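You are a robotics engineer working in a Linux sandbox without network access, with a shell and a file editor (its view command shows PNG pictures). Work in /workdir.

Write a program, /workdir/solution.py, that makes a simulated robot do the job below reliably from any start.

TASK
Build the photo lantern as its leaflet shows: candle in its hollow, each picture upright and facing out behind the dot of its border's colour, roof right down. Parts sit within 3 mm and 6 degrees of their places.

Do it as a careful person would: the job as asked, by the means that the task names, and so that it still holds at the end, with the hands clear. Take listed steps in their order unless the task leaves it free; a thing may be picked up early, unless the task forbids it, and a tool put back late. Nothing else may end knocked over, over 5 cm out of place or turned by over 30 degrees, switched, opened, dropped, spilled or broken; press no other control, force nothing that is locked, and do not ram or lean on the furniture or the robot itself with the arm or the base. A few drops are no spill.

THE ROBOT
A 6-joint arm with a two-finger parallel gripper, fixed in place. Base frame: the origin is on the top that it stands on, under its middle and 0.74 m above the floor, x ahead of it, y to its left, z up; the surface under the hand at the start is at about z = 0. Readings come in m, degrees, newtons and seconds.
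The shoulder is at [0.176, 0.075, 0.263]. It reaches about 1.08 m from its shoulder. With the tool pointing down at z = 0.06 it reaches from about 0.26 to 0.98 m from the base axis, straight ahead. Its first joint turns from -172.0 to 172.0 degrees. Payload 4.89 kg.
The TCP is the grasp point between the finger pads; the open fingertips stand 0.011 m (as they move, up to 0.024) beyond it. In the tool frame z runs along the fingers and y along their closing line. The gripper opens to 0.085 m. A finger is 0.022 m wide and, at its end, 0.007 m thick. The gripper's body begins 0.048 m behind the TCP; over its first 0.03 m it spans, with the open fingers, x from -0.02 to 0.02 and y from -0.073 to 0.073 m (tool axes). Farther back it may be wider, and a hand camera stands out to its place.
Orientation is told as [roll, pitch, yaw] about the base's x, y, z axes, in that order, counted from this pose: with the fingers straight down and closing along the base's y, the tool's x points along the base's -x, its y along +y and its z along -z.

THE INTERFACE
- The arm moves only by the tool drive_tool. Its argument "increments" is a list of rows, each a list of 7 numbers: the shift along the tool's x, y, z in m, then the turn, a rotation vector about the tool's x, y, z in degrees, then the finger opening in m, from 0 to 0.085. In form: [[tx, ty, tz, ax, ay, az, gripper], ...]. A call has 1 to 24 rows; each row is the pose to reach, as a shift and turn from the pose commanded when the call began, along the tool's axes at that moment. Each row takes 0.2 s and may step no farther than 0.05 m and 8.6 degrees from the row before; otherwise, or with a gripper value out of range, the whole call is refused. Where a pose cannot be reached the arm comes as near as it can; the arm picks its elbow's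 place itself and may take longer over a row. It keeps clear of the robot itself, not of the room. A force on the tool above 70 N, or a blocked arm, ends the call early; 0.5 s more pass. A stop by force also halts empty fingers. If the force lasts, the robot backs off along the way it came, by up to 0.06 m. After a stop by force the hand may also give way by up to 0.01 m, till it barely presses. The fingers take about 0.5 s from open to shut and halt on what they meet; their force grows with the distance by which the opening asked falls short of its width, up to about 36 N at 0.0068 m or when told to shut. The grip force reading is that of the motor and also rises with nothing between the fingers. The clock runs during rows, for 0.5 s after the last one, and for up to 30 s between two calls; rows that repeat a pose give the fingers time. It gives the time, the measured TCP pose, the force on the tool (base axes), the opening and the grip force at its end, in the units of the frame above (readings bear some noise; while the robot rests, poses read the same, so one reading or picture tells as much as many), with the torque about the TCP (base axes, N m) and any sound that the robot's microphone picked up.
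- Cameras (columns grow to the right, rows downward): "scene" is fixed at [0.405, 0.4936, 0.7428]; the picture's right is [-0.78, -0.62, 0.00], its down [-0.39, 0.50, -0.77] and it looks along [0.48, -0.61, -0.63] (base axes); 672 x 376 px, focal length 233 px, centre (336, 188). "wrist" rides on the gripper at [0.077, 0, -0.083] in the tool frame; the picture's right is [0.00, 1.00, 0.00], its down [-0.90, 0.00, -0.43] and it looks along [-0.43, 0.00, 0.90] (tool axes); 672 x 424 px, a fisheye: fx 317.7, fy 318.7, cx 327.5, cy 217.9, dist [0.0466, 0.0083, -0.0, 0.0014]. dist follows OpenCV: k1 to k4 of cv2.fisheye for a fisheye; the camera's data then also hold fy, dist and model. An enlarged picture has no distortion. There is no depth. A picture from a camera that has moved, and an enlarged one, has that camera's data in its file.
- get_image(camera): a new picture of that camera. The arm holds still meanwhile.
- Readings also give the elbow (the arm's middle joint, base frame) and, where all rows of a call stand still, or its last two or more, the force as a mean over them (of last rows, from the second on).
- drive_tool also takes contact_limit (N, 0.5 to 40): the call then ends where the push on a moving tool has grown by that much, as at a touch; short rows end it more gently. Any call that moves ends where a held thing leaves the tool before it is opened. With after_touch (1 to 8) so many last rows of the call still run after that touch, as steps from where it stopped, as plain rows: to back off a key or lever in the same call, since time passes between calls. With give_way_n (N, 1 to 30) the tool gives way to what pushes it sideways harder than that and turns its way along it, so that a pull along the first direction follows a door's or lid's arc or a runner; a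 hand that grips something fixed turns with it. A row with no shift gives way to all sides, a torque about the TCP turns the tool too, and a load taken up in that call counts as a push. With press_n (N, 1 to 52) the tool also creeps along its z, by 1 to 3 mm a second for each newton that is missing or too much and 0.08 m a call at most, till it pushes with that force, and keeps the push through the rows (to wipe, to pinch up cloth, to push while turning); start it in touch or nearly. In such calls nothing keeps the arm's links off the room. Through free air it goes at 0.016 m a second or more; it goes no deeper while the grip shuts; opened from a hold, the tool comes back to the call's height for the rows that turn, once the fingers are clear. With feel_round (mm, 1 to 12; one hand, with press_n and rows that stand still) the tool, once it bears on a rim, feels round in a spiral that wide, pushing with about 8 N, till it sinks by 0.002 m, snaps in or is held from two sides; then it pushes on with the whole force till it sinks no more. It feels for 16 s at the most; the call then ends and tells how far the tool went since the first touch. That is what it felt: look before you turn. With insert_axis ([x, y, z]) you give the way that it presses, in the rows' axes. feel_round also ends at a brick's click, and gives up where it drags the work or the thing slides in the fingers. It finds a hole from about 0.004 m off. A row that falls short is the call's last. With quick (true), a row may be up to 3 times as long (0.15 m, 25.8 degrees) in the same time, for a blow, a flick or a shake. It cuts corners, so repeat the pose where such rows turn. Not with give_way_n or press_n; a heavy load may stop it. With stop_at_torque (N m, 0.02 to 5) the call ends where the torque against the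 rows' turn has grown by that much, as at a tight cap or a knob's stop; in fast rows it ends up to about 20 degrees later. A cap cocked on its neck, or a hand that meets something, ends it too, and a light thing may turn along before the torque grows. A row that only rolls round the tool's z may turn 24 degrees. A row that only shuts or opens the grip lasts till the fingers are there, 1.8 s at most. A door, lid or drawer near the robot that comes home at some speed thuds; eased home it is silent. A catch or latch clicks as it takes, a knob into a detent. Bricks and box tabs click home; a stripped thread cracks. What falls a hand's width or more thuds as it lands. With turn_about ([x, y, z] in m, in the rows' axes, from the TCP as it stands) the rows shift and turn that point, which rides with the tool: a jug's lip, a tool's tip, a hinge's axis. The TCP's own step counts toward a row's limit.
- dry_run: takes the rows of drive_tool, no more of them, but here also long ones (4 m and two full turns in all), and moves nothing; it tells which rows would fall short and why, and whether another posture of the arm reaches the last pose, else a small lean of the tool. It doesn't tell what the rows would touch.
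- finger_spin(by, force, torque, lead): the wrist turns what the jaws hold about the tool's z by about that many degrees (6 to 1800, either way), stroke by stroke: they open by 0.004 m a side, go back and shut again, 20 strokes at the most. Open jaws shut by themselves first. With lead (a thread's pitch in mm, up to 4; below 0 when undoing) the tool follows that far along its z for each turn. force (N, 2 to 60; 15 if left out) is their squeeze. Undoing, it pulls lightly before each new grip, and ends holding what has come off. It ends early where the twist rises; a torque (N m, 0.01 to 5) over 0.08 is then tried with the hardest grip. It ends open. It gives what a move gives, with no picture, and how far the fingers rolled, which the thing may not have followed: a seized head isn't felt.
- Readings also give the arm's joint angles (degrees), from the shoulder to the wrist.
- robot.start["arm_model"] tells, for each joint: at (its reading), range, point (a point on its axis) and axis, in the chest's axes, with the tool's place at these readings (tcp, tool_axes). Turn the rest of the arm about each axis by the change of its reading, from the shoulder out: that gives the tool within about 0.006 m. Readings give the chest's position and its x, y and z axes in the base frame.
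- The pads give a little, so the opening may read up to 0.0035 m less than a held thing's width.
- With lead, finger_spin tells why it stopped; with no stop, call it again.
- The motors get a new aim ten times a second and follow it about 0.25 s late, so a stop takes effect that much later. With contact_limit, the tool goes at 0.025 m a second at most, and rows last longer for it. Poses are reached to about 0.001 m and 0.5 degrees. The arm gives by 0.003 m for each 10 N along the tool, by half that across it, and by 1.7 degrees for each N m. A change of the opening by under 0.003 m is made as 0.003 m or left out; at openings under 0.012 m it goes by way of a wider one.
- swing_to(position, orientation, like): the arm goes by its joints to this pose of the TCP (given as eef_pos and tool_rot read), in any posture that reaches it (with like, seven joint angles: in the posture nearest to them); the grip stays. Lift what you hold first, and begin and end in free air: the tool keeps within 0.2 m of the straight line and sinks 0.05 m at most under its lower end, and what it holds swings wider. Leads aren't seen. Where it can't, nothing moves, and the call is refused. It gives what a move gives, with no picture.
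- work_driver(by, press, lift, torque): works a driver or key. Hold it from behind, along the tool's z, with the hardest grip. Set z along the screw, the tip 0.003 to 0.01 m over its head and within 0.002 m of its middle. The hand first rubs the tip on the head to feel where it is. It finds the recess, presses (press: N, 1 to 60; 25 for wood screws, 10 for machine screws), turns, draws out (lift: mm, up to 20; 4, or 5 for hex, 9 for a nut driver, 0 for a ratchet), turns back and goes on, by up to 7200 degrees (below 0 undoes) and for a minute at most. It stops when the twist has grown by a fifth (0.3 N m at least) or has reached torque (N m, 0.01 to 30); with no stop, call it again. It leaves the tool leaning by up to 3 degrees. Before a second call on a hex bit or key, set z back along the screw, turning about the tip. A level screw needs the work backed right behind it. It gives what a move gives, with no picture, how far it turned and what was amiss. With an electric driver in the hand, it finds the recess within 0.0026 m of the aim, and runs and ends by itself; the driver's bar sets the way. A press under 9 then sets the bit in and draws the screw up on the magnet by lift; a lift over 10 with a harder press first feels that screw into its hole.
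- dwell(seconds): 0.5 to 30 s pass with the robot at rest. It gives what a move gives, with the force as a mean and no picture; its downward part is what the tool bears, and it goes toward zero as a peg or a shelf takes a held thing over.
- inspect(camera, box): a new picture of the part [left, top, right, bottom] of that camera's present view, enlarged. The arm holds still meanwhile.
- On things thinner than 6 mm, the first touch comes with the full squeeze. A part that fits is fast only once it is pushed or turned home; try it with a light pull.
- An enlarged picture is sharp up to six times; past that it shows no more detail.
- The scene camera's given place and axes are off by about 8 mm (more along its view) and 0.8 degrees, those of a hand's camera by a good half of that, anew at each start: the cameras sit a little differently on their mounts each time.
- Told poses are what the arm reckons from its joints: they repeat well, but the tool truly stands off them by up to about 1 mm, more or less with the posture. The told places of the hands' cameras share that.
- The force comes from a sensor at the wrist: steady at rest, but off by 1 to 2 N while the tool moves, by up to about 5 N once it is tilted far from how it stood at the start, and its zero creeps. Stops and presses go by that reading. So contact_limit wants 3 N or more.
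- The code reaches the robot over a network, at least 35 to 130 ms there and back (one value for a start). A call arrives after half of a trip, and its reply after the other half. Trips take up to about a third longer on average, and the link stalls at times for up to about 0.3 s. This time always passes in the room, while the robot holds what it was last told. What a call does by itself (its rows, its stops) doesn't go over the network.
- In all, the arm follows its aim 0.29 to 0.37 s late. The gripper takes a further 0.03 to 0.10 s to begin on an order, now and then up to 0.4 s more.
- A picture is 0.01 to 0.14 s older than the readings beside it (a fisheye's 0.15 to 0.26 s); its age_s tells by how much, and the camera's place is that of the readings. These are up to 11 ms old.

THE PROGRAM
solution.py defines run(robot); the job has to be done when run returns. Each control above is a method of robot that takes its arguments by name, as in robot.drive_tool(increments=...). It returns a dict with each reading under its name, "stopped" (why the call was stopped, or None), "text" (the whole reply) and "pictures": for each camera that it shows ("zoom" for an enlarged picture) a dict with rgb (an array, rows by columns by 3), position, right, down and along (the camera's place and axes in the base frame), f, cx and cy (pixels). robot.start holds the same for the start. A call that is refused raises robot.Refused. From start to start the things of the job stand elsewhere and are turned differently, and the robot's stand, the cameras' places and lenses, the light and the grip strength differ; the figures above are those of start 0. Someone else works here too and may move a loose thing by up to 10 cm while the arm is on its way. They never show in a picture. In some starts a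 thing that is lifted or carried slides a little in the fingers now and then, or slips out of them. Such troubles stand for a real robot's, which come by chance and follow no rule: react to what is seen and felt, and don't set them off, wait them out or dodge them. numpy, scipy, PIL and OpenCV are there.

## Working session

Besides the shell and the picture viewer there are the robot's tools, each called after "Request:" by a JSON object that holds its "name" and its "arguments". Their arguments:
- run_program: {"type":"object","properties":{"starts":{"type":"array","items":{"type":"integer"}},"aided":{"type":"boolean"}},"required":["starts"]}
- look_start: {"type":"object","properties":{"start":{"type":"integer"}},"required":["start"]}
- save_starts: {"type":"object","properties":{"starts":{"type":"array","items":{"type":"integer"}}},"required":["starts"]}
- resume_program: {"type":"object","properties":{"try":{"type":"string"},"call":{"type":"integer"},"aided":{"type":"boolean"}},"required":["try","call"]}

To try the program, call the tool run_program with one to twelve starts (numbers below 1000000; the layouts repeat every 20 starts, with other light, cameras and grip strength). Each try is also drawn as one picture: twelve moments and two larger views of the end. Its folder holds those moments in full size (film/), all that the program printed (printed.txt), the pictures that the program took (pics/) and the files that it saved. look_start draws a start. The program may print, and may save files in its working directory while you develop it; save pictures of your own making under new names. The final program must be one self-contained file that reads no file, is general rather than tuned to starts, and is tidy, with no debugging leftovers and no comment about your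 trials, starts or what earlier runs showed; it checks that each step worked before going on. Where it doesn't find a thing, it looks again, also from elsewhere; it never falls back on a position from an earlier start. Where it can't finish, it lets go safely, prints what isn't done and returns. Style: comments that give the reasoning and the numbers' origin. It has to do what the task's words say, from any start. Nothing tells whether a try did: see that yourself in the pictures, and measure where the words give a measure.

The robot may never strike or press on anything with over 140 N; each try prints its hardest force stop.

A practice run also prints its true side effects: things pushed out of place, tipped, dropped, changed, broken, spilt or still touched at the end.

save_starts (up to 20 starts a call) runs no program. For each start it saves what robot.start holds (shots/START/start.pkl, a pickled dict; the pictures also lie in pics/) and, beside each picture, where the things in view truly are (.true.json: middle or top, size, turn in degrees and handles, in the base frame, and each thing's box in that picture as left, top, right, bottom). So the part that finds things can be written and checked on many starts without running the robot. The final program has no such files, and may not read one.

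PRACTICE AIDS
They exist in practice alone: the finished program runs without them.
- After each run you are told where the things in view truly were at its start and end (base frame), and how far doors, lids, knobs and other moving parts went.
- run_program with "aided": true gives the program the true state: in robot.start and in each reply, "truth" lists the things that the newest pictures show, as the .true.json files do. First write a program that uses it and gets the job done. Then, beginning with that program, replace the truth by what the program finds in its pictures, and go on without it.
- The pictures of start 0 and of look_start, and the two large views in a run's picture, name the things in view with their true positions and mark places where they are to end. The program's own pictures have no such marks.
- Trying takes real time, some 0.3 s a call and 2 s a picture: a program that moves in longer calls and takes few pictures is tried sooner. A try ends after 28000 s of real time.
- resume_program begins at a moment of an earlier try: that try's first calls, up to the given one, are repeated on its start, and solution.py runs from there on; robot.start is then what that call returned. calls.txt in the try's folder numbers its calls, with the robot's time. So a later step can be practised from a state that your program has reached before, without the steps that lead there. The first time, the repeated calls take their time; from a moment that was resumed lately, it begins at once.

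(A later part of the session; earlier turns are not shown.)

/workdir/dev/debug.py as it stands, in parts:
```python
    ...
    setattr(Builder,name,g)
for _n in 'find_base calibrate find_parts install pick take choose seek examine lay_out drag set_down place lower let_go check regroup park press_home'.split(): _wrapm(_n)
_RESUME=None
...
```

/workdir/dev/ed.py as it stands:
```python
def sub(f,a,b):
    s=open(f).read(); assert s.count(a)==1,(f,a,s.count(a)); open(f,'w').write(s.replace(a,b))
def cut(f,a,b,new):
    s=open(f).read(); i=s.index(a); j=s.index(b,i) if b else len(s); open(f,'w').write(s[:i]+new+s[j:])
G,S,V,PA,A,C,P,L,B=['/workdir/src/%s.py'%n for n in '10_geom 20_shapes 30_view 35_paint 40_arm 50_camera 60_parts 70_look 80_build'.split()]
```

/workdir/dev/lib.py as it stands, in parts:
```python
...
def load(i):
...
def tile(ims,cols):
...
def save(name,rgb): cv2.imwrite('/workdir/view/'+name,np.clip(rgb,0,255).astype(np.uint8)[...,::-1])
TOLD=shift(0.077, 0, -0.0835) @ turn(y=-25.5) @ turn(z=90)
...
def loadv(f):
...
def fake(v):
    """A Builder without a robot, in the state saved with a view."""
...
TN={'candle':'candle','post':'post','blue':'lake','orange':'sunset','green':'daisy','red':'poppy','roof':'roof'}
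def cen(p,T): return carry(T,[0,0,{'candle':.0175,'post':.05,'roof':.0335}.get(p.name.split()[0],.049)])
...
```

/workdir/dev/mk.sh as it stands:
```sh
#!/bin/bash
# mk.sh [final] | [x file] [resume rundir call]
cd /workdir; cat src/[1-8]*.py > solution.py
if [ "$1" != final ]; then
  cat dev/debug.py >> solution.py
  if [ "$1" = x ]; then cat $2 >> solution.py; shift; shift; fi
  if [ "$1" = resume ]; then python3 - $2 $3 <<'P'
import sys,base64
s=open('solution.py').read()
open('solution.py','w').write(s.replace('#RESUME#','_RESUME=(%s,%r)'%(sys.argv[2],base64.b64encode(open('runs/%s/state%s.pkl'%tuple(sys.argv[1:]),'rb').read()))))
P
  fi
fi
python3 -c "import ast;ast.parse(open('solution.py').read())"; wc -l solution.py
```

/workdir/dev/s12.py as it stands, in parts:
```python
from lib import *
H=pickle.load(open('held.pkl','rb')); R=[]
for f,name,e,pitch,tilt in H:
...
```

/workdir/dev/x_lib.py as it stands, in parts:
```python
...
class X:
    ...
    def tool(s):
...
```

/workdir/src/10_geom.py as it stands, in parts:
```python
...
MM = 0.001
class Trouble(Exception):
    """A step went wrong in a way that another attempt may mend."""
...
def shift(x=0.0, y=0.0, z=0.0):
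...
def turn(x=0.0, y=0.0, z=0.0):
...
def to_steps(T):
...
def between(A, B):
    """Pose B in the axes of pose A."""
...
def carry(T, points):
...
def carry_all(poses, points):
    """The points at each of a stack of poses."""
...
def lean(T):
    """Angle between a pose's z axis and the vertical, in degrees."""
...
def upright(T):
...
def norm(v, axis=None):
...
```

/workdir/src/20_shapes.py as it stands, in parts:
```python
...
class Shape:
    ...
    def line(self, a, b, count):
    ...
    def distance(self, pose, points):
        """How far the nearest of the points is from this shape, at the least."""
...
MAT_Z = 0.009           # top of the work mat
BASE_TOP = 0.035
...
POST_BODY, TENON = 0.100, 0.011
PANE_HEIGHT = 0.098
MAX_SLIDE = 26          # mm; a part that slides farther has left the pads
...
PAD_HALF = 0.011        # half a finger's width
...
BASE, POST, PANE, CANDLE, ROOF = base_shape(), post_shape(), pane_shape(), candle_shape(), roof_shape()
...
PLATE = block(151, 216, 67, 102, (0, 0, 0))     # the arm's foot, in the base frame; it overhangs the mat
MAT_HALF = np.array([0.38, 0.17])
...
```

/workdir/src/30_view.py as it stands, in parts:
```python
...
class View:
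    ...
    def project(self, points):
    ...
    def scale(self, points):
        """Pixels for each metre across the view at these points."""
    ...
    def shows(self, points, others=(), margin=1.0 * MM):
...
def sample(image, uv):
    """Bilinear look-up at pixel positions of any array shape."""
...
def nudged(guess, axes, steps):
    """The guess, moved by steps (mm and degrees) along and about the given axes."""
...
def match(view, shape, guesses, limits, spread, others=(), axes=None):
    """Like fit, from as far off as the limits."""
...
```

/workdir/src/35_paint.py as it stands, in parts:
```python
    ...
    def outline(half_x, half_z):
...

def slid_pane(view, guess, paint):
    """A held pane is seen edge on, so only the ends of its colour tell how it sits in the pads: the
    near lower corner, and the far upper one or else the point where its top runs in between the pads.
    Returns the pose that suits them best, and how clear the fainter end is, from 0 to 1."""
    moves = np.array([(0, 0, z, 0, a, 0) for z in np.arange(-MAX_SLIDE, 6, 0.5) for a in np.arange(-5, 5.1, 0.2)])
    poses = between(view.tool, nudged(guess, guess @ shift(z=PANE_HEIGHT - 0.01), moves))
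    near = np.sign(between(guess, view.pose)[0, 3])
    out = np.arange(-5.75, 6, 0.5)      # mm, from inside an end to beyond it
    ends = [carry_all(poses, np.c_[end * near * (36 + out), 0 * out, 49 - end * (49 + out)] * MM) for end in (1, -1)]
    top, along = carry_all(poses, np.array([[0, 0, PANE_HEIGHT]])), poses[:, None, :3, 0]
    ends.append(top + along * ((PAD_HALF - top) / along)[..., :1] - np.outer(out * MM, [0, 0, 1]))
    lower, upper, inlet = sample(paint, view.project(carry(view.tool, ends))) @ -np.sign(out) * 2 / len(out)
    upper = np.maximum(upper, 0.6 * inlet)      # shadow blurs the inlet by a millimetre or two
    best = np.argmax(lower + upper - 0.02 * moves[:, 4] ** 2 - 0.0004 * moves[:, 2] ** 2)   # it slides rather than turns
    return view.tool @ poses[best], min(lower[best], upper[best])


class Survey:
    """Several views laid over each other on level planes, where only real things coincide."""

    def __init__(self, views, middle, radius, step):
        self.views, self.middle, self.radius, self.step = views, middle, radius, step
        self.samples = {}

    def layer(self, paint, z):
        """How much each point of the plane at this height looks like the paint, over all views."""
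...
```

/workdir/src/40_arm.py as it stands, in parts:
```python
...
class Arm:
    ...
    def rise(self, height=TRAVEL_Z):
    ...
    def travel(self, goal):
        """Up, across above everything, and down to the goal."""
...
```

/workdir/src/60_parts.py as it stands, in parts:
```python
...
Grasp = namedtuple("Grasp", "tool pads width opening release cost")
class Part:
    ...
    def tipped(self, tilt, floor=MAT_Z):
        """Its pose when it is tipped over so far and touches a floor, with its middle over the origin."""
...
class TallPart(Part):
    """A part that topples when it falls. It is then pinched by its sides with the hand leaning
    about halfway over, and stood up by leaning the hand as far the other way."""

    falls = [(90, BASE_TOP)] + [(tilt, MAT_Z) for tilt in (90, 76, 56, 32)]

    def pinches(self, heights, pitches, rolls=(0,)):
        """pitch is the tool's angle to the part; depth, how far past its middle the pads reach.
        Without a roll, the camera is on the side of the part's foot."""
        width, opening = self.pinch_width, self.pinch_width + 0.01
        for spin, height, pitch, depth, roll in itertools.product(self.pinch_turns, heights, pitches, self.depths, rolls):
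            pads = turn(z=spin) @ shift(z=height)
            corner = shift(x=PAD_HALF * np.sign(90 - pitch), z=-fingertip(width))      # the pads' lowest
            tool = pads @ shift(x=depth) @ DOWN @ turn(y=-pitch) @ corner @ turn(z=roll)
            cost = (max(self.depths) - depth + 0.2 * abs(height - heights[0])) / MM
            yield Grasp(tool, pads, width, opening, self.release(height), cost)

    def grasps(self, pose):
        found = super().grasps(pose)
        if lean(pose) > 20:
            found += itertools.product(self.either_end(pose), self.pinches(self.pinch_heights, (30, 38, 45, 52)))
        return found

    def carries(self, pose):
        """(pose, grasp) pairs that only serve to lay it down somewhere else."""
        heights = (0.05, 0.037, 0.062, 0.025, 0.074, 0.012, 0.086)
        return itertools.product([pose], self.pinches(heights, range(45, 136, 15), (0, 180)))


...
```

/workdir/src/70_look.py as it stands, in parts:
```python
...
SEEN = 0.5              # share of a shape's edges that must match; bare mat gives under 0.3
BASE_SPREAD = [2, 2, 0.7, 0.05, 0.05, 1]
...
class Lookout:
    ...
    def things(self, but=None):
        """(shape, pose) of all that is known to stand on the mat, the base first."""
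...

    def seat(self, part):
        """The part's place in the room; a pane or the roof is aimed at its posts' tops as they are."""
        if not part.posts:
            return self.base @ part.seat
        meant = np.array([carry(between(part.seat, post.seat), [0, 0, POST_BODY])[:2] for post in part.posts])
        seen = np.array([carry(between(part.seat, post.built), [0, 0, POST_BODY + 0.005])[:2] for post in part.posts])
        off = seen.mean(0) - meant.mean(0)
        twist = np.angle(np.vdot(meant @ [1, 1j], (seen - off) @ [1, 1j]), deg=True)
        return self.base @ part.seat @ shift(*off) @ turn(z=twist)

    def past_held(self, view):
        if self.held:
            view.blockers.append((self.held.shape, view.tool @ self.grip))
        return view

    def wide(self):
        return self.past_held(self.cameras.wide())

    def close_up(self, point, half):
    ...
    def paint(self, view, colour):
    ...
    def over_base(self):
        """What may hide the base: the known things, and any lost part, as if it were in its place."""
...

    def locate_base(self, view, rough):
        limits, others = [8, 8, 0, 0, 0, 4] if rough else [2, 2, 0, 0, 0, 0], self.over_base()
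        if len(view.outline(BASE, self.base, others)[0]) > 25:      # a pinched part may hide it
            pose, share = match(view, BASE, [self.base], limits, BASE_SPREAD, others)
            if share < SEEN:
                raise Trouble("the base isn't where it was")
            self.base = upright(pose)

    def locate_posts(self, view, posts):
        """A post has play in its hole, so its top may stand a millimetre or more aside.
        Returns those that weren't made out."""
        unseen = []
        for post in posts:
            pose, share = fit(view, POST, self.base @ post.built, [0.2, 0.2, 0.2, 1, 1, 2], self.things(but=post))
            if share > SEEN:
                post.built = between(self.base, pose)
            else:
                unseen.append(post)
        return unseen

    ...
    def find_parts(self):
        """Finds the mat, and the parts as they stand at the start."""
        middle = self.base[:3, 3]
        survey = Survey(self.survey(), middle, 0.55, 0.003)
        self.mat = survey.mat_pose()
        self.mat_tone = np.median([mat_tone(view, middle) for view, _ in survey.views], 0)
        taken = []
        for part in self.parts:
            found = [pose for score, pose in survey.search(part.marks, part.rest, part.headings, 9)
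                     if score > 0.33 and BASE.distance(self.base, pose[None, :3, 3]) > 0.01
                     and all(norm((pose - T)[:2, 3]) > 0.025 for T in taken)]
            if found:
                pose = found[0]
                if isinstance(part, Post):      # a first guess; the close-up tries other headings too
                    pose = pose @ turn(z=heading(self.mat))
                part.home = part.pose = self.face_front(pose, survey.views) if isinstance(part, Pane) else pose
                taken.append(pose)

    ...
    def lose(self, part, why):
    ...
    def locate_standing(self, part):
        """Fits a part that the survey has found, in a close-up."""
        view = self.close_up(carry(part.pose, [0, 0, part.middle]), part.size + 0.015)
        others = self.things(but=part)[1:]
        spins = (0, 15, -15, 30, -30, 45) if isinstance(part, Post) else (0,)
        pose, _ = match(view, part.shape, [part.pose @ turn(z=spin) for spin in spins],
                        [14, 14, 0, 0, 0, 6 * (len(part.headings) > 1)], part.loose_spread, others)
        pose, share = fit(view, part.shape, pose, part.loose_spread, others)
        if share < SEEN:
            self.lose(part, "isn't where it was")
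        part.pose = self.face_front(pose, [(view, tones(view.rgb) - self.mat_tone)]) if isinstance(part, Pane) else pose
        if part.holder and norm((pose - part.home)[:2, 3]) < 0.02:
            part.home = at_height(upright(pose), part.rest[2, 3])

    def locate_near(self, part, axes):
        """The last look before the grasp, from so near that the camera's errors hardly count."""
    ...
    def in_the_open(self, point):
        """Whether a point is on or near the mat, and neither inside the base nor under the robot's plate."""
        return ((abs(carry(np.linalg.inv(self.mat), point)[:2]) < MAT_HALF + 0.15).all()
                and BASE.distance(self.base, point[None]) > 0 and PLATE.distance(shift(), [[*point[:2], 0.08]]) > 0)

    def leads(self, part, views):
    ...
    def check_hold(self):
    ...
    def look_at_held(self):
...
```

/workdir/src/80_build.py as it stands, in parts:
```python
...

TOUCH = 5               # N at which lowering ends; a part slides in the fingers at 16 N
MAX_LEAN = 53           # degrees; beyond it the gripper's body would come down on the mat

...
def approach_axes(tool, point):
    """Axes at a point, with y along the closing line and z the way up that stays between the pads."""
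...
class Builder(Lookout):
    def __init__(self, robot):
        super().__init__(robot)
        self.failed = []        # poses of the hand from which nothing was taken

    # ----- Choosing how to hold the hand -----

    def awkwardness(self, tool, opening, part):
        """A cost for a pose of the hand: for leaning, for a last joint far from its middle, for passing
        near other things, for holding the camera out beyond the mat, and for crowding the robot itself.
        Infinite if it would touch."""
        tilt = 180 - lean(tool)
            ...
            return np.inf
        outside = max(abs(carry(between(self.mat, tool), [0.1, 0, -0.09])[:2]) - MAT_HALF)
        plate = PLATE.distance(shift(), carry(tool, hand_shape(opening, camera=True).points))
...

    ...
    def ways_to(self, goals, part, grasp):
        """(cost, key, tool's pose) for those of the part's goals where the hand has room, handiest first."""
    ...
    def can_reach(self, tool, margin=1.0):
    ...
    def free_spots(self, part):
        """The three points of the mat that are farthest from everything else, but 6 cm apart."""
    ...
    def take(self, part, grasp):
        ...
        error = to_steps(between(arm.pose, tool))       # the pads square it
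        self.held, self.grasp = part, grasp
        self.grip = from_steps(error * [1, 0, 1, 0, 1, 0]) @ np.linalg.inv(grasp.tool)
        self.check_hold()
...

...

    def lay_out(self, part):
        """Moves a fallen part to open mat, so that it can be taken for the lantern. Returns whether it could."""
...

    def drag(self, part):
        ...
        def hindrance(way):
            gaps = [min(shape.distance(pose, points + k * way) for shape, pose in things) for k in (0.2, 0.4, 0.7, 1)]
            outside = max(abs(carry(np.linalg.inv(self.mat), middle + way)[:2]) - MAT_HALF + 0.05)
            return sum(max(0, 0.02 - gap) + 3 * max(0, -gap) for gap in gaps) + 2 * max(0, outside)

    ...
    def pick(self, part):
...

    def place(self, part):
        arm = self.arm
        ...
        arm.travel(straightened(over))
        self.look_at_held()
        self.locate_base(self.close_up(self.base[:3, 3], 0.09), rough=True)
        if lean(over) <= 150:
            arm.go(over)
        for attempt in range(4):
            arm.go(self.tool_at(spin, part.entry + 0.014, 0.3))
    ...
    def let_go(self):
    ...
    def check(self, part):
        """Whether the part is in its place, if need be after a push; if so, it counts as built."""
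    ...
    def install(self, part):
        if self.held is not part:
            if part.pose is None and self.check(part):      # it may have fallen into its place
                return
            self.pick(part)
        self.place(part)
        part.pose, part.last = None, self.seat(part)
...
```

```bash
cd /workdir && cat > dev/s13.py <<'E'
from lib import *
H=pickle.load(open('held.pkl','rb')); D={o[0][14:-4]:o for o in H}
ims=[]
for k in sys.argv[1:]:
    f,name,e,pitch,_=D[k]; v=loadv(f); b=fake(v); p=b.held; paint=b.paint(v,p.colour)
    z=np.arange(32,-10,-1.); pts=carry(v.tool,np.c_[0*z+11,0*z,z]*MM); uv=v.project(pts)
    print(k,e.round(1),pitch,to_steps(between(TOLD,v.d['mount']))); print(' paint',(sample(paint,uv)*9.9).astype(int)); print(' light',(sample(v.rgb,uv).mean(1)).astype(int))
    x=int(uv[0,0]); a=np.clip((v.rgb/255)**.6*255,0,255)[100:560,x-45:x+45]; c=np.repeat(paint[100:560,x-45:x+45,None]*255,3,2)
    ims+=[cv2.resize(i.astype(np.uint8),None,fx=2,fy=2) for i in (a,c)]
save('a.png',tile(ims,12))
E
cd dev; python3 s13.py 050_start159/v078 050_start159/v080 050_start159/v071 050_start159/v052 028_start0/v052
```

```text
050_start159/v078 [ -0.2   0.5 -23.6] -12.0 [-5.35 -0.24  1.01  0.29 -0.28  0.08]
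 paint [9 9 9 9 9 9 9 9 9 9 9 9 9 9 2 0 0 0 0 0 0 0 0 0 0 0 0 0 0 0 0 0 0 0 0 0 0 0 0 0 0 0]
 light [40 35 38 32 34 30 24 22 22 18 18 12 13  9  9  7  1  1  4  5  1  3  4  5  8  8 10  2  4  3  0  3  5  5  0  2  2  0  3  4  4  4]
050_start159/v080 [ -0.7  -0.  -24.7] -12.0 [-5.35 -0.24  1.01  0.29 -0.28  0.08]
 paint [9 9 9 9 9 9 9 9 9 9 9 9 9 9 6 8 9 8 5 9 8 5 7 6 8 6 3 0 0 0 0 0 0 0 0 0 0 0 0 0 0 0]
 light [37 41 40 38 33 34 34 30 25 27 24 18 18 14 15 18 15 16 16 12 14 16 12  7 17  5 11  6  4  1  1  5  3  7  6  1  3  3  4  2  0  2]
050_start159/v071 [-2.9 -0.6  0.2] 0.0 [-5.35 -0.24  1.01  0.29 -0.28  0.08]
 paint [0 0 2 4 5 7 8 9 9 9 9 9 9 9 9 9 9 9 9 9 9 9 9 9 9 9 9 9 9 9 9 9 9 6 9 5 5 9 7 7 6 9]
 light [96 93 89 84 81 76 78 79 79 76 77 79 81 82 81 78 78 83 82 80 73 78 77 74 68 70 66 57 59 59 56 48 41 28 11 11 11  8 10 10 11 10]
050_start159/v052 [-0.2  0.4 -0.7] 0.0 [-5.35 -0.24  1.01  0.29 -0.28  0.08]
 paint [6 8 8 8 8 8 8 8 8 9 9 9 9 9 9 9 9 9 7 9 9 9 9 9 9 9 9 9 9 9 9 9 7 7 4 0 0 0 0 0 0 0]
 light [72 62 61 60 60 58 58 54 49 46 44 34 32 25 22 22 22 16 19 19 17 17 19 15 14 16 18 18 21 18 15 15 11  8  7  1  0  0  0  1  0  2]
028_start0/v052 [ 1.4  0.2 -8.2] 0.0 [-3.73  3.44 -2.03  0.05  0.6   0.1 ]
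 paint [9 9 9 9 9 9 9 9 9 9 9 9 9 9 9 9 9 9 9 9 9 9 9 9 9 9 6 5 0 0 0 0 0 0 0 0 0 0 0 0 0 0]
 light [70 68 65 66 62 65 61 58 56 52 50 45 44 46 43 39 38 40 32 29 27 26 22 26 18 14 10  2  0  0  0  0  0  1  0  1  1  1  4  0  0  2]
```

View /workdir/view/a.png

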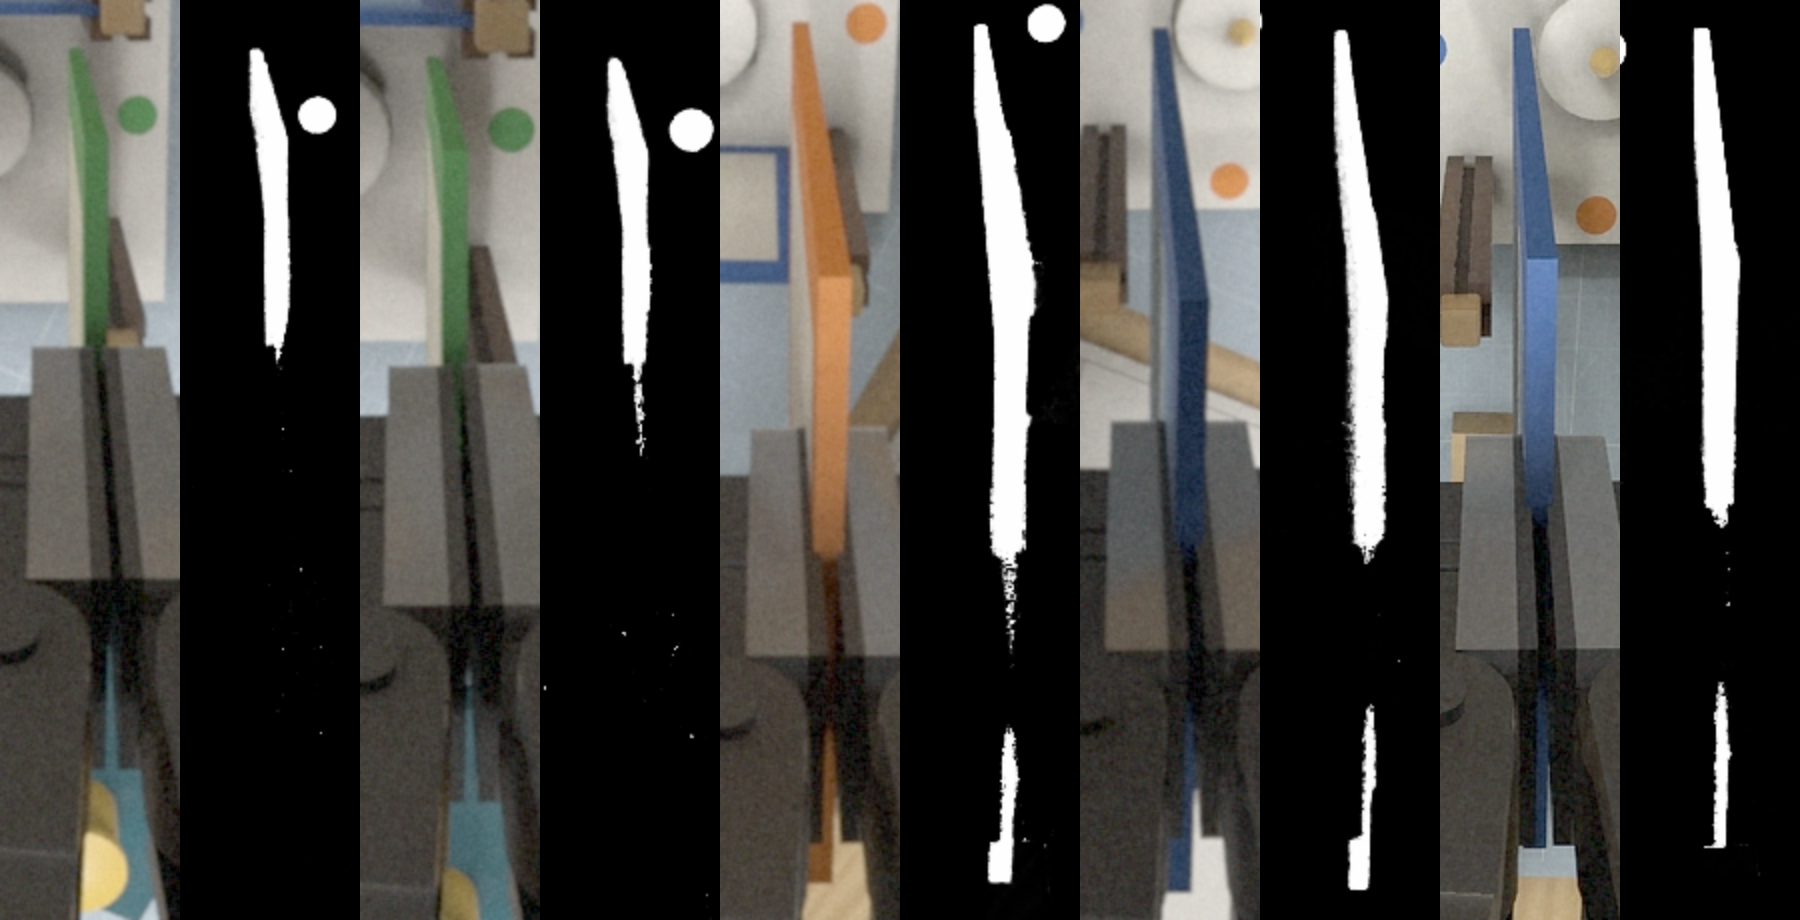

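```bash
cd /workdir && python3 - <<'E'
import sys; sys.path.insert(0,'dev')
from ed import *
cut(PA,'def slid_pane','class Survey','''def slid_pane(view, guess, paint):
    """A held pane is seen edge on, so only the ends of its colour tell how it sits in the pads: the
    near lower corner, and the far upper one or else the inlet, where its top runs in between the pads.
    Returns the pose that suits them best, and how clear the fainter end is, from 0 to 1."""
    moves = np.array([(0, 0, z, 0, a, 0) for z in np.arange(-MAX_SLIDE, 6, 0.5) for a in np.arange(-5, 5.1, 0.2)])
    poses = between(view.tool, nudged(guess, guess @ shift(z=PANE_HEIGHT - 0.01), moves))
    out = np.arange(-5.75, 6, 0.5)      # mm, from inside an end to beyond it
    diagonal = np.c_[np.sign(between(guess, view.pose)[0, 3]) * (36 + out), 0 * out, -49 - out] * MM
    top, along = carry_all(poses, np.array([[0, 0, PANE_HEIGHT]])), poses[:, None, :3, 0]

    def end(points, image):
        return sample(image, view.project(carry(view.tool, points))) @ -np.sign(out) * 2 / len(out)

    # Between the fingers only a sliver shows. It counts for the far corner, but not for the inlet.
    across = np.ones((1, int(MM * view.scale(view.tool[:3, 3])) * 2 + 1))
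    lower = end(carry_all(poses, [0, 0, PANE_HEIGHT / 2] + diagonal), paint)
    upper = end(carry_all(poses, [0, 0, PANE_HEIGHT / 2] - diagonal), cv2.dilate(paint, across))
    inlet = end(top + along * ((PAD_HALF - top) / along)[..., :1] - np.outer(out * MM, [0, 0, 1]),
                cv2.morphologyEx(paint, cv2.MORPH_OPEN, across))
    upper = np.maximum(upper, 0.7 * inlet)      # the corner is the more exact
    best = np.argmax(lower + upper - 0.02 * moves[:, 4] ** 2 - 0.0004 * moves[:, 2] ** 2)   # it slides rather than turns
    return view.tool @ poses[best], min(lower[best], upper[best])


''')
E
cd dev; python3 s12.py; sed 's/^from lib import \*/from lib import *\nimport inspect,re\nsrc=open("\/workdir\/src\/35_paint.py").read(); exec(src[src.index("def slid_pane"):src.index("class Survey")].replace("np.maximum(upper, 0.7 * inlet)","inlet"))/' s12.py > /tmp/s12b.py; cp /tmp/s12b.py s12b.py; echo INLET ONLY; python3 s12b.py
```

```text
9.913093140731521e-08 050_start159/v088 green pane -12.0 -24.3 [  9.8  -7.9 -19. ]
1.236996557222684e-07 050_start159/v082 green pane -12.0 -23.7 [11.6 -4.6 -4.4]
1.7465261089218606e-07 050_start159/v084 green pane -12.0 -23.6 [10.9 -4.6 -3.7]
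1.7902689108950653e-07 050_start159/v086 green pane -12.0 -24.2 [  9.7  -7.5 -19.5]
3.4977992375691726e-06 046_start108/v101 blue pane 0.0 21.2 [ 1.2 -0.6 17.1]
0.00019695858160654703 046_start108/v103 blue pane 0.0 20.9 [ 0.5 -0.5 24. ]
0.5600809575163642 050_start159/v078 green pane -12.0 -23.6 [-0.1  0.  -1.3]
0.6393008462128065 050_start159/v080 green pane -12.0 -24.7 [-0.2 -0.5 -5.5]
0.7179721904753064 047_start148/v059 orange pane 0.0 -0.2 [-0.3 -0.5 -1.3]
0.9251672768853231 047_start145/v059 orange pane 0.0 -0.2 [-0.1 -0.2 -0.4]
0.9295554406018454 041_start104/v069 green pane 0.0 0.8 [-0.8 -0.7  1.5]
0.9387187142933141 035_start5/v080 orange pane 0.0 -3.4 [-0.2  0.5  0.3]
0.9732386547084056 041_start105/v059 orange pane 0.0 -1.0 [ 1.4 -0.5 -1. ]
0.9764834734483898 047_start149/v075 red pane -12.0 -0.0 [-0.1  0.5 -0.1]
0.9773913637424508 050_start159/v071 orange pane 0.0 0.2 [-1.9 -0.8  1.5]
0.9776026474485207 040_start19/v054 blue pane 0.0 0.0 [-0.   1.  -0.1]
0.9794803997203113 041_start102/v054 blue pane 0.0 -0.2 [1.2 0.9 1.1]
0.980016317528983 050_start159/v073 orange pane 0.0 -0.2 [-1.5 -0.8  1.1]
0.9815667406267797 040_start19/v061 orange pane 0.0 1.0 [ 0.2 -0.4  1.2]
0.9816149474796797 041_start109/v075 red pane -12.0 -5.4 [-0.2  0.3 -0.6]
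0.9816287080308447 040_start7/v066 green pane 0.0 0.6 [ 2.6 -0.2  1.4]
0.9835313657645682 041_start109/v070 green pane -12.0 -0.4 [-0.1  0.2  0.3]
0.9837135695852339 040_start19/v059 orange pane 0.0 0.2 [-0.4  0.1  0.5]
0.9866395930293947 047_start149/v059 orange pane 0.0 -0.0 [-0.1  0.1  0.2]
0.9868906149625521 040_start17/v065 blue pane 0.0 -16.4 [ 0.5 -0.6 -1.3]
worst errors
0.00019695858160654703 046_start108/v103 blue pane 0.0 20.9 [ 0.5 -0.5 24. ]
1.7902689108950653e-07 050_start159/v086 green pane -12.0 -24.2 [  9.7  -7.5 -19.5]
9.913093140731521e-08 050_start159/v088 green pane -12.0 -24.3 [  9.8  -7.9 -19. ]
3.4977992375691726e-06 046_start108/v101 blue pane 0.0 21.2 [ 1.2 -0.6 17.1]
1.236996557222684e-07 050_start159/v082 green pane -12.0 -23.7 [11.6 -4.6 -4.4]
1.7465261089218606e-07 050_start159/v084 green pane -12.0 -23.6 [10.9 -4.6 -3.7]
0.6393008462128065 050_start159/v080 green pane -12.0 -24.7 [-0.2 -0.5 -5.5]
0.998670461336701 047_start144/v065 blue pane 0.0 1.0 [ 2.6 -0.2  3. ]
0.9976796829971212 041_start101/v054 blue pane 0.0 0.9 [ 2.8 -0.3  2.8]
0.988726275483297 041_start104/v055 blue pane 0.0 0.4 [ 2.8 -0.6  2.7]
0.9960165374087548 041_start104/v062 orange pane 0.0 0.5 [ 1.7 -0.5  3.2]
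0.9933450710335592 041_start101/v052 blue pane 0.0 0.7 [ 2.4 -0.3  2.7]
0.9983007377574799 041_start104/v057 blue pane 0.0 0.7 [ 2.  -1.1  2.8]
0.9882546885169489 040_start14/v059 orange pane 0.0 -0.2 [2.3 1.4 2.4]
0.9962712153831719 041_start102/v061 orange pane 0.0 -5.3 [3.3 0.  1.4]
[0.98 0.99 0.99 1.  ]
INLET ONLY
-3.3577283223470053e-06 046_start108/v103 blue pane 0.0 20.9 [ 0.5 -0.5 24. ]
2.0829641715162475e-10 041_start109/v061 orange pane 0.0 -22.7 [  0.6  -0.1 -12. ]
7.198716639456038e-08 050_start159/v086 green pane -12.0 -24.2 [  9.7  -7.5 -19.5]
1.236996557222684e-07 050_start159/v082 green pane -12.0 -23.7 [11.6 -4.6 -4.4]
1.416156162961646e-07 050_start159/v088 green pane -12.0 -24.3 [  9.8  -7.9 -19. ]
1.7465261089218606e-07 050_start159/v084 green pane -12.0 -23.6 [10.9 -4.6 -3.7]
4.996856053670247e-06 046_start108/v101 blue pane 0.0 21.2 [ 1.2 -0.6 17.1]
0.7193736434513337 047_start149/v059 orange pane 0.0 -0.0 [-0.6  0.1  3.7]
0.8001156535948061 050_start159/v078 green pane -12.0 -23.6 [-0.1  0.  -1.3]
0.8455986291152809 047_start149/v061 orange pane 0.0 -0.1 [-0.1 -0.1  3. ]
0.8524627185704503 041_start109/v063 orange pane 0.0 -22.4 [-1.3  0.4 24.3]
0.8632126024245029 041_start101/v059 orange pane 0.0 1.0 [-0.8 -0.6  2.1]
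0.8697802268707093 041_start106/v073 red pane 0.0 0.7 [-0.2 -0.2  0.5]
0.8715176886228923 028_start2/v059 orange pane 0.0 0.5 [-0.1  0.2 -1.1]
0.8772281500440297 040_start17/v072 orange pane 0.0 -0.7 [ 0.4 -0.2 -0.9]
0.8959144523347883 047_start150/v074 orange pane 0.0 -0.6 [ 0.3 -0.1 -1.2]
0.8961050027710371 040_start14/v066 green pane 0.0 -0.3 [ 2.6 -0.7 -0.8]
0.9017747868050113 041_start105/v054 blue pane 0.0 -0.3 [ 0.3 -0.  -0.5]
0.9070750833588073 040_start19/v075 red pane 12.0 -2.2 [-1.3 -0.1  1.3]
0.9076380941799774 041_start105/v052 blue pane 0.0 -1.2 [ 0.2  0.7 -3.5]
0.9132869231611522 050_start159/v080 green pane -12.0 -24.7 [-0.2 -0.5 -5.5]
0.9163365989573057 030_start0/v065 orange pane 0.0 -0.6 [-0.8  0.  -0.6]
0.9184385684165596 035_start5/v072 blue pane 0.0 -0.1 [ 0.3 -0.2 -0.8]
0.9209441072028616 030_start0/v067 orange pane 0.0 -0.2 [-0.1  0.2 -0.2]
0.924469043638472 028_start10/v059 orange pane 0.0 -0.6 [ 0.2 -0.  -0.6]
worst errors
0.8524627185704503 041_start109/v063 orange pane 0.0 -22.4 [-1.3  0.4 24.3]
-3.3577283223470053e-06 046_start108/v103 blue pane 0.0 20.9 [ 0.5 -0.5 24. ]
7.198716639456038e-08 050_start159/v086 green pane -12.0 -24.2 [  9.7  -7.5 -19.5]
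1.416156162961646e-07 050_start159/v088 green pane -12.0 -24.3 [  9.8  -7.9 -19. ]
4.996856053670247e-06 046_start108/v101 blue pane 0.0 21.2 [ 1.2 -0.6 17.1]
1.236996557222684e-07 050_start159/v082 green pane -12.0 -23.7 [11.6 -4.6 -4.4]
1.7465261089218606e-07 050_start159/v084 green pane -12.0 -23.6 [10.9 -4.6 -3.7]
2.0829641715162475e-10 041_start109/v061 orange pane 0.0 -22.7 [  0.6  -0.1 -12. ]
0.9132869231611522 050_start159/v080 green pane -12.0 -24.7 [-0.2 -0.5 -5.5]
0.7193736434513337 047_start149/v059 orange pane 0.0 -0.0 [-0.6  0.1  3.7]
0.9076380941799774 041_start105/v052 blue pane 0.0 -1.2 [ 0.2  0.7 -3.5]
0.982176303279734 041_start101/v054 blue pane 0.0 0.9 [ 2.7 -0.3  1.4]
0.9648029191283362 041_start104/v057 blue pane 0.0 0.7 [ 2.  -1.1  2. ]
0.9591501763055325 041_start102/v061 orange pane 0.0 -5.3 [ 3.   0.1 -0.3]
0.8455986291152809 047_start149/v061 orange pane 0.0 -0.1 [-0.1 -0.1  3. ]
[0.87 0.93 0.96 0.97]
```

```bash
cd /workdir && cat > dev/s14.py <<'E'
# standing panes: belief before and after the last look, against the truth
from lib import *
R=[]
for f in sorted(glob.glob('/workdir/runs/04[017]_*/v*.pkl')+glob.glob('/workdir/runs/050_*/v*.pkl')):
    d=pickle.load(open(f,'rb'))
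    if 'locate_near' not in d['by'] or not d['truth']: continue
    v=loadv(f); b=fake(v); c=[p for p in b.parts if p.pose is not None and p.built is None]
    p=min(c,key=lambda p:norm((p.pose-v.tool)[:2,3]))
    if not isinstance(p,Pane) or lean(p.pose)>10: continue
    t=[t for t in d['truth'] if TN[p.name.split()[0]] in t['name']]
    if not t: continue
    err=lambda T:carry(np.linalg.inv(T),t[0]['centre'])*1000-[0,0,49]
    axes=approach_axes(v.tool,carry(p.pose,[0,0,.098])); oth=b.things(but=p)[1:]
    pose,share=match(v,PANE,[p.pose],[2,2,0,0,0,0],[1,1,.3,.3,.3,.5],oth,axes)
    pose2,share2=match(v,PANE,[p.pose],[0,2,0,0,0,0],[.3,1,.3,.3,.3,.5],oth,axes)
    R.append((f[14:-4],p.name,err(p.pose).round(1),err(pose).round(1),round(share,2),err(pose2).round(1),round(share2,2)))
for r in sorted(R,key=lambda r:-abs(r[3][0]))[:25]: print(*r)
for k in 2,3,5: A=np.array([r[k] for r in R]); print(len(R),A.mean(0),A.std(0),abs(A).max(0))
print(sorted(r[4] for r in R)[:10],sorted(r[6] for r in R)[:10])
E
cd dev; python3 s14.py
```

```text
040_start14/v058 orange pane [ 1.2  0.1 -0.3] [ 4.4 -0.  -0.3] 0.65 [ 1.   0.1 -0.3] 0.57
040_start7/v051 blue pane [ 0.9 -0.1  0.3] [4.4 0.2 0.4] 0.71 [0.9 0.2 0.3] 0.7
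040_start14/v065 green pane [ 0.8 -0.4 -0.7] [ 4.3  0.1 -0.6] 0.65 [ 1.2  0.2 -1. ] 0.67
040_start7/v065 green pane [ 0.8  0.3 -0.1] [ 3.9  0.4 -0. ] 0.63 [0.5 0.7 0. ] 0.68
047_start144/v064 blue pane [ 0.5 -0.2  0.4] [ 3.9 -0.   0.4] 0.71 [0.3 0.  0.4] 0.71
047_start143/v065 green pane [ 0.7 -0.3 -0.2] [ 3.8  0.4 -0.2] 0.77 [ 0.6  0.4 -0.1] 0.68
041_start101/v051 blue pane [0.2 0.2 0.6] [3.7 1.1 0.6] 0.8 [0.  1.1 0.6] 0.79
047_start144/v071 orange pane [ 0.4 -0.1  0.3] [ 3.7 -0.2  0.4] 0.67 [0.6 0.1 0.1] 0.67
047_start143/v051 blue pane [ 0.5 -1.4 -0.3] [ 3.6 -0.3 -0.3] 0.61 [ 0.4 -0.1 -0.3] 0.67
041_start104/v054 blue pane [ 0.3 -1.2  0. ] [ 3.4 -1.1  0.1] 0.64 [ 0.1 -0.8  0.1] 0.72
040_start19/v072 red pane [-1.  -0.5  0.5] [-3.3 -0.5  0.4] 0.83 [-1.2 -0.5  0.4] 0.77
047_start152/v068 green pane [-0.1 -0.6 -0.2] [-3.3 -0.  -0.2] 0.8 [ 0.1 -0.  -0.1] 0.74
041_start102/v058 orange pane [-0.7  1.1 -0.5] [ 3.1  1.4 -0.5] 0.83 [-0.2  1.4 -0.8] 0.78
047_start143/v058 orange pane [-0.  -0.8 -0.4] [-3.  -0.4 -0.4] 0.72 [-0.2 -0.4 -0.4] 0.75
041_start102/v051 blue pane [-0.4  1.3 -0.5] [ 2.8  1.3 -0.5] 0.74 [-0.2 -1.7 -0.6] 0.66
047_start143/v072 red pane [ 0.4 -0.3 -0.2] [-2.4  0.4 -0.2] 0.75 [ 0.2  0.4 -0.4] 0.74
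047_start150/v078 green pane [-0.4  0.8 -0.1] [-2.   0.6 -0. ] 0.76 [-0.8  0.6 -0.4] 0.74
050_start159/v070 orange pane [-0.1 -0.3 -0.1] [-1.9 -0.2 -0. ] 0.57 [ 0.1 -0.2  0.1] 0.52
041_start104/v068 green pane [-0.2 -0.6 -0. ] [-1.8  0.2  0.1] 0.61 [-0.2 -2.9 -0. ] 0.64
040_start14/v051 blue pane [ 1.   0.1 -0.3] [ 1.6  0.1 -0.3] 0.57 [ 1.   3.2 -0.3] 0.6
041_start105/v065 green pane [-0.8 -0.2 -0.6] [-1.5  0.8 -0.7] 0.75 [-1.3  0.8 -0.9] 0.75
040_start19/v058 orange pane [-0.7 -0.3  0.6] [-1.4  0.1  0.5] 0.87 [-1.3  0.1  0.3] 0.87
040_start14/v072 red pane [ 1.2 -0.3 -0.3] [ 1.3 -0.  -0.3] 0.62 [ 1.3 -0.  -0.3] 0.6
040_start12/v051 blue pane [ 1.1 -1.  -0.2] [ 1.2 -0.5 -0.4] 0.73 [ 1.2 -0.5 -0.4] 0.71
041_start103/v072 red pane [-0.9 -0.7 -0.2] [-1.2  0.3 -0.2] 0.6 [-1.1 -0.1 -0.3] 0.58
106 [ 0.21 -0.21 -0.13] [0.66 0.71 0.31] [2.5 1.9 1.1]
106 [ 0.35  0.15 -0.17] [1.51 0.61 0.32] [4.4 1.5 0.9]
106 [ 0.19  0.05 -0.2 ] [0.65 0.91 0.35] [2.8 3.2 1. ]
[np.float64(0.5), np.float64(0.57), np.float64(0.57), np.float64(0.58), np.float64(0.58), np.float64(0.6), np.float64(0.6), np.float64(0.61), np.float64(0.61), np.float64(0.61)] [np.float64(0.52), np.float64(0.55), np.float64(0.57), np.float64(0.58), np.float64(0.58), np.float64(0.6), np.float64(0.6), np.float64(0.6), np.float64(0.63), np.float64(0.64)]
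```

```bash
cd /workdir && python3 - <<'E'
import sys; sys.path.insert(0,'dev')
from ed import *
sub(L,'''            self.lose(part, "isn't where it was")
        part.pose = pose

''','''            self.lose(part, "isn't where it was")
        if isinstance(part, Pane) and lean(pose) < 20:      # edge on, it only shows how far it is aside
            pose = part.pose @ shift(y=carry(between(part.pose, pose), [0, 0, part.middle])[1])
        part.pose = pose

''')
# start poses lie on the mat
sub(L,'''                     if score > 0.33 and BASE.distance(self.base, pose[None, :3, 3]) > 0.01
''','''                     if score > 0.33 and self.beyond_mat(pose[:3, 3]) < 0.03
                     and BASE.distance(self.base, pose[None, :3, 3]) > 0.01
''')
sub(L,'''    def seat(self, part):''','''    def beyond_mat(self, point):
        """How far a point is outside the mat's outline; below 0 if it is inside."""
        return max(abs(carry(np.linalg.inv(self.mat), point)[:2]) - MAT_HALF)

    def seat(self, part):''')
sub(L,'''        return ((abs(carry(np.linalg.inv(self.mat), point)[:2]) < MAT_HALF + 0.15).all()
                and BASE.distance(self.base, point[None]) > 0 and PLATE.distance(shift(), [[*point[:2], 0.08]]) > 0)
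''','''        return (self.beyond_mat(point) < 0.15 and BASE.distance(self.base, point[None]) > 0
                and PLATE.distance(shift(), [[*point[:2], 0.08]]) > 0)
''')
sub(B,'''max(abs(carry(between(self.mat, tool), [0.1, 0, -0.09])[:2]) - MAT_HALF)''','''self.beyond_mat(carry(tool, [0.1, 0, -0.09]))''')
sub(B,'''max(abs(carry(np.linalg.inv(self.mat), middle + way)[:2]) - MAT_HALF + 0.05)''','''self.beyond_mat(middle + way) + 0.05''')
# a hidden base is no trouble in a check
cut(L,'    def locate_base(','    def locate_posts','''    def locate_base(self, view, rough):
        """Refines the base's pose. Returns False if it should show in this view, but doesn't."""
        limits, others = [8, 8, 0, 0, 0, 4] if rough else [2, 2, 0, 0, 0, 0], self.over_base()
        if len(view.outline(BASE, self.base, others)[0]) > 25:      # a pinched part may hide it
            pose, share = match(view, BASE, [self.base], limits, BASE_SPREAD, others)
            if share < SEEN:
                return False
            self.base = upright(pose)
        return True

''')
sub(B,'''        self.look_at_held()
        self.locate_base(self.close_up(self.base[:3, 3], 0.09), rough=True)
''','''        self.take_aim(self.base[:3, 3], rough=True)
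''')
sub(B,'''            self.look_at_held()
            view = self.close_up(carry(self.base, [0, 0, part.seat[2, 3] / 2 + part.entry / 2]), 0.085)
            self.locate_base(view, rough=False)
            self.locate_posts(view, part.posts)
''','''            view = self.take_aim(carry(self.base, [0, 0, part.seat[2, 3] / 2 + part.entry / 2]), rough=False)
            self.locate_posts(view, part.posts)
''')
sub(B,'''    def place(self, part):''','''    def take_aim(self, point, rough):
        """Looks at the held part and then at the base, round this point. Returns the second view."""
        self.look_at_held()
        view = self.close_up(point, 0.09 if rough else 0.085)
        if not self.locate_base(view, rough):
            raise Trouble("the base isn't where it was")
        return view

    def place(self, part):''')
sub(P,'''    falls = [(90, BASE_TOP)] + [(tilt, MAT_Z) for tilt in (90, 76, 56, 32)]''','''    falls = [(90, BASE_TOP), (90, BASE_TOP + POST_BODY)] + [(tilt, MAT_Z) for tilt in (90, 76, 56, 32)]''')
# pushing a slid part back
sub(B,'''        self.failed = []        # poses of the hand from which nothing was taken
''','''        self.failed = []        # poses of the hand from which nothing was taken
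        self.reseated = False   # whether the held part has been pushed back between the pads
''')
sub(B,'''        self.held, self.grasp = part, grasp
''','''        self.held, self.grasp, self.reseated = part, grasp, False
''')
sub(B,'''    def lay_out(self, part):''','''    def reseat(self, part):
        """For a held part that gives trouble, as when it has slid far or hangs askew: it is stood on open
        mat and so pushed back up between the pads. If that was tried before, it is let go there."""
        self.grip = np.linalg.inv(self.grasp.tool)
        spots = itertools.product(self.free_spots(part), range(0, 360, 30))
        poses = dict(enumerate(shift(*spot) @ turn(z=angle) @ part.tipped(0) for spot, angle in spots))
        for _, key, tool in self.ways_to(poses, part, self.grasp):
            if self.can_reach(tool):
                self.arm.travel(shift(z=(MAX_SLIDE + 10) * MM) @ tool)
                self.arm.line(tool, step=0.002, contact_limit=2 * SLIDING_FORCE)
                if self.reseated:
                    self.let_go()
                    part.pose = poses[key]
                    self.lose(part, "is put down, to be taken anew")
                self.arm.rise()
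                self.reseated = True
                return self.check_hold()

    def lay_out(self, part):''')
sub(B,'''TOUCH = 5               # N at which lowering ends; a part slides in the fingers at 16 N
''','''SLIDING_FORCE = 16      # N at which a part slides in the fingers
TOUCH = 5               # N at which lowering ends: well under that, and above the sensor's 2 N of error
''')
sub(B,'''        if self.held is not part:
            if part.pose is None and self.check(part):      # it may have fallen into its place
                return
            self.pick(part)
''','''        if self.held:
            self.reseat(part)
        elif part.pose is None and self.check(part):        # it may have fallen into its place
            return
        else:
            self.pick(part)
''')
E
sed -i "s/lay_out drag set_down/lay_out drag reseat set_down/" dev/debug.py
cat > dev/s15.py <<'E'
# held posts: does a wider search for the slide go astray?
from lib import *
R=[]
for f in sorted(glob.glob('/workdir/runs/04[017]_*/v*.pkl')):
    d=pickle.load(open(f,'rb')); S=d['state']
    if 'look_at_held' not in d['by'] or not d['truth'] or not 1<=S['held']<=4: continue
    v=loadv(f); b=fake(v); p=b.held; G=Grasp(*S['grasp']); guess=v.tool@b.grip; pads=v.tool@between(G.tool,G.pads)
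    c=min((t['centre'] for t in d['truth'] if 'grooved' in t['name']),key=lambda c:norm(c-cen(p,guess)))
    err=lambda T:(carry(np.linalg.inv(T),c)*1000-[0,0,50]).round(1); r=[f[14:-4],err(guess)]
    for lim,g in (16,guess),(26,guess),(26,guess@shift(z=.022)):
        pose,share=match(v,POST,[g],[6,0,lim,0,6,0],p.held_spread,b.things(),pads); r+=[err(pose),round(share,2)]
    R.append(r)
for r in sorted(R,key=lambda r:-max(norm(r[2]),norm(r[4]),norm(r[6])))[:14]: print(*r)
for k in 2,4,6: A=np.array([r[k] for r in R]); print(len(R),A.mean(0),A.std(0),abs(A).max(0),min(r[k+1] for r in R))
print(sorted(r[1][2] for r in R)[:14])
E
cd dev; time python3 s15.py
```

```text
040_start12/v047 [-0.6  0.3 -3.1] [-0.5  0.2 -0.9] 0.91 [-0.5  0.2 -0.8] 0.91 [ -0.5   0.6 -10. ] 0.65
047_start152/v031 [-0.1  0.1  0.4] [0.  0.  1.2] 0.83 [0.1 0.  1.3] 0.83 [-1.1  0.1 -8.9] 0.64
040_start16/v045 [-0.3 -0.4 -1.9] [-0.1 -0.3  0.4] 0.89 [-0.1 -0.4  0.5] 0.9 [-0.1 -0.9 -8.5] 0.66
047_start149/v038 [ 0.7  0.1 -0.6] [ 0.5  0.2 -0.3] 0.89 [ 0.4  0.2 -0.5] 0.89 [ 0.3  0.3 -8.4] 0.67
047_start147/v024 [-0.1 -0.1 -0.4] [-0.1  0.1 -0.5] 0.88 [-0.1  0.1 -0.5] 0.88 [ 0.5  0.1 -8.3] 0.68
047_start152/v050 [0.6 0.4 0.9] [0.  0.3 0. ] 0.79 [-0.   0.3 -0. ] 0.79 [ 0.1  0.4 -8.3] 0.7
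047_start149/v045 [-0.5 -0.7 -0.9] [-0.4 -0.2 -0.4] 0.89 [-0.4 -0.2 -0.4] 0.9 [-0.4 -0.3 -8.2] 0.68
047_start145/v038 [ 0.5  0.1 -0.6] [ 0.3 -0.1  0.3] 0.9 [ 0.3 -0.2  0.4] 0.9 [ 0.4 -0.  -8.2] 0.75
047_start150/v058 [ 0.   0.4 -0.1] [0.4 0.3 0.1] 0.88 [0.4 0.3 0.1] 0.88 [ 0.3  0.3 -8.1] 0.67
047_start146/v031 [ 0.1 -0.1 -1.4] [-0.1 -0.1 -0.8] 0.87 [-0.1 -0.3 -0.4] 0.87 [-0.  -1.1 -8. ] 0.67
047_start149/v031 [ 0.2 -0.1 -1.1] [ 0.   0.  -0.7] 0.88 [ 0.   0.  -0.7] 0.88 [ 0.5  0.  -8. ] 0.65
040_start16/v040 [0.5 0.2 0. ] [1.1 0.2 1.1] 0.86 [0.5 0.2 0. ] 0.86 [ 1.8  0.2 -7.6] 0.66
041_start106/v040 [-0.4 -0.6 -0.3] [-0.3 -0.6 -0.1] 0.87 [-0.3 -0.6 -0.1] 0.87 [ 0.5 -0.6 -7.5] 0.7
041_start106/v038 [-0.5 -0.1 -0.2] [-1.  -0.4 -0.5] 0.84 [-0.9 -0.4 -0.4] 0.84 [ 0.2 -0.3 -7.4] 0.73
202 [0.01 0.02 0.07] [0.57 0.51 0.6 ] [1.7 1.6 2. ] 0.76
202 [0.01 0.02 0.07] [0.56 0.52 0.63] [1.6 1.5 2.5] 0.76
202 [ 0.16 -0.   -0.5 ] [0.67 0.53 2.53] [ 2.2  1.8 10. ] 0.63
[np.float64(-3.1), np.float64(-2.9), np.float64(-2.5), np.float64(-1.9), np.float64(-1.9), np.float64(-1.9), np.float64(-1.4), np.float64(-1.3), np.float64(-1.2), np.float64(-1.2), np.float64(-1.1), np.float64(-1.1), np.float64(-1.1), np.float64(-1.1)]
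real	2m17.545s
user	2m5.016s
sys	0m9.997s
```

```bash
cd /workdir && python3 - <<'E'
import sys; sys.path.insert(0,'dev')
from ed import *
sub(P,'''for tilt in (90, 76, 56, 32)]
''','''for tilt in (90, 76, 56, 32)]
    held_limits = [6, 0, MAX_SLIDE, 0, 6, 0]
''')
E
ls runs/050_start159/state*; dev/mk.sh resume 050_start159 410
```

```text
runs/050_start159/state125.pkl
runs/050_start159/state162.pkl
runs/050_start159/state200.pkl
runs/050_start159/state233.pkl
runs/050_start159/state271.pkl
runs/050_start159/state275.pkl
runs/050_start159/state358.pkl
runs/050_start159/state410.pkl
runs/050_start159/state415.pkl
runs/050_start159/state419.pkl
runs/050_start159/state423.pkl
runs/050_start159/state427.pkl
runs/050_start159/state431.pkl
runs/050_start159/state435.pkl
runs/050_start159/state439.pkl
runs/050_start159/state442.pkl
runs/050_start159/state447.pkl
runs/050_start159/state453.pkl
runs/050_start159/state457.pkl
runs/050_start159/state463.pkl
runs/050_start159/state467.pkl
runs/050_start159/state47.pkl
runs/050_start159/state89.pkl
1966 solution.py
```

Request:
{"name": "resume_program", "arguments": {"try": "050_start159", "call": 410, "aided": true}}

```text
start 159: the program ran to its end; ended at 4157 s after 16243 calls; force stops 0; side effects: none; picture: runs/051_start159/film.png
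truly, at the start (base frame, m): plaster lantern base middle [0.494, -0.056, 0.022], turned 160.0 degrees; battery candle middle [0.497, 0.109, 0.027], turned -135.0 degrees; grooved post middle [0.714, 0.177, 0.073], turned -135.0 degrees; grooved post middle [0.675, 0.139, 0.073], turned -135.0 degrees; grooved post middle [0.637, 0.101, 0.073], turned -135.0 degrees; grooved post middle [0.599, 0.063, 0.073], turned -135.0 degrees; lake pane middle [0.287, -0.303, 0.058], turned -135.0 degrees; sunset pane middle [0.372, -0.218, 0.058], turned -135.0 degrees; daisy pane middle [0.291, -0.137, 0.058], turned -135.0 degrees; poppy pane middle [0.206, -0.222, 0.058], turned -135.0 degrees; lantern roof middle [0.549, 0.191, 0.043], turned 134.0 degrees
truly, at the end (base frame, m): plaster lantern base middle [0.494, -0.056, 0.022], turned 160.0 degrees; battery candle middle [0.494, -0.055, 0.047], turned 145.0 degrees; grooved post middle [0.443, -0.08, 0.085], turned 159.0 degrees; grooved post middle [0.545, -0.032, 0.085], turned 160.0 degrees; grooved post middle [0.471, -0.005, 0.085], turned -110.0 degrees; grooved post middle [0.518, -0.107, 0.085], turned 160.0 degrees; lake pane middle [0.481, -0.094, 0.084], turned -20.0 degrees; sunset pane middle [0.532, -0.069, 0.084], turned 70.0 degrees; daisy pane middle [0.439, 0.052, 0.026], turned -173.0 degrees; poppy pane middle [0.205, -0.221, 0.058], turned -135.0 degrees; lantern roof middle [0.549, 0.191, 0.043], turned 134.0 degrees; photo lantern project board middle [0.444, -0.028, 0.013], turned -135.0 degrees
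the green pane can't be made out in the fingers
the green pane is put down, to be taken anew
the green pane can't be got at
the green pane can't be got at
the green pane can't be got at
the green pane can't be got at
the green pane can't be got at
the green pane can't be got at
Not done: green pane, red pane, roof
```

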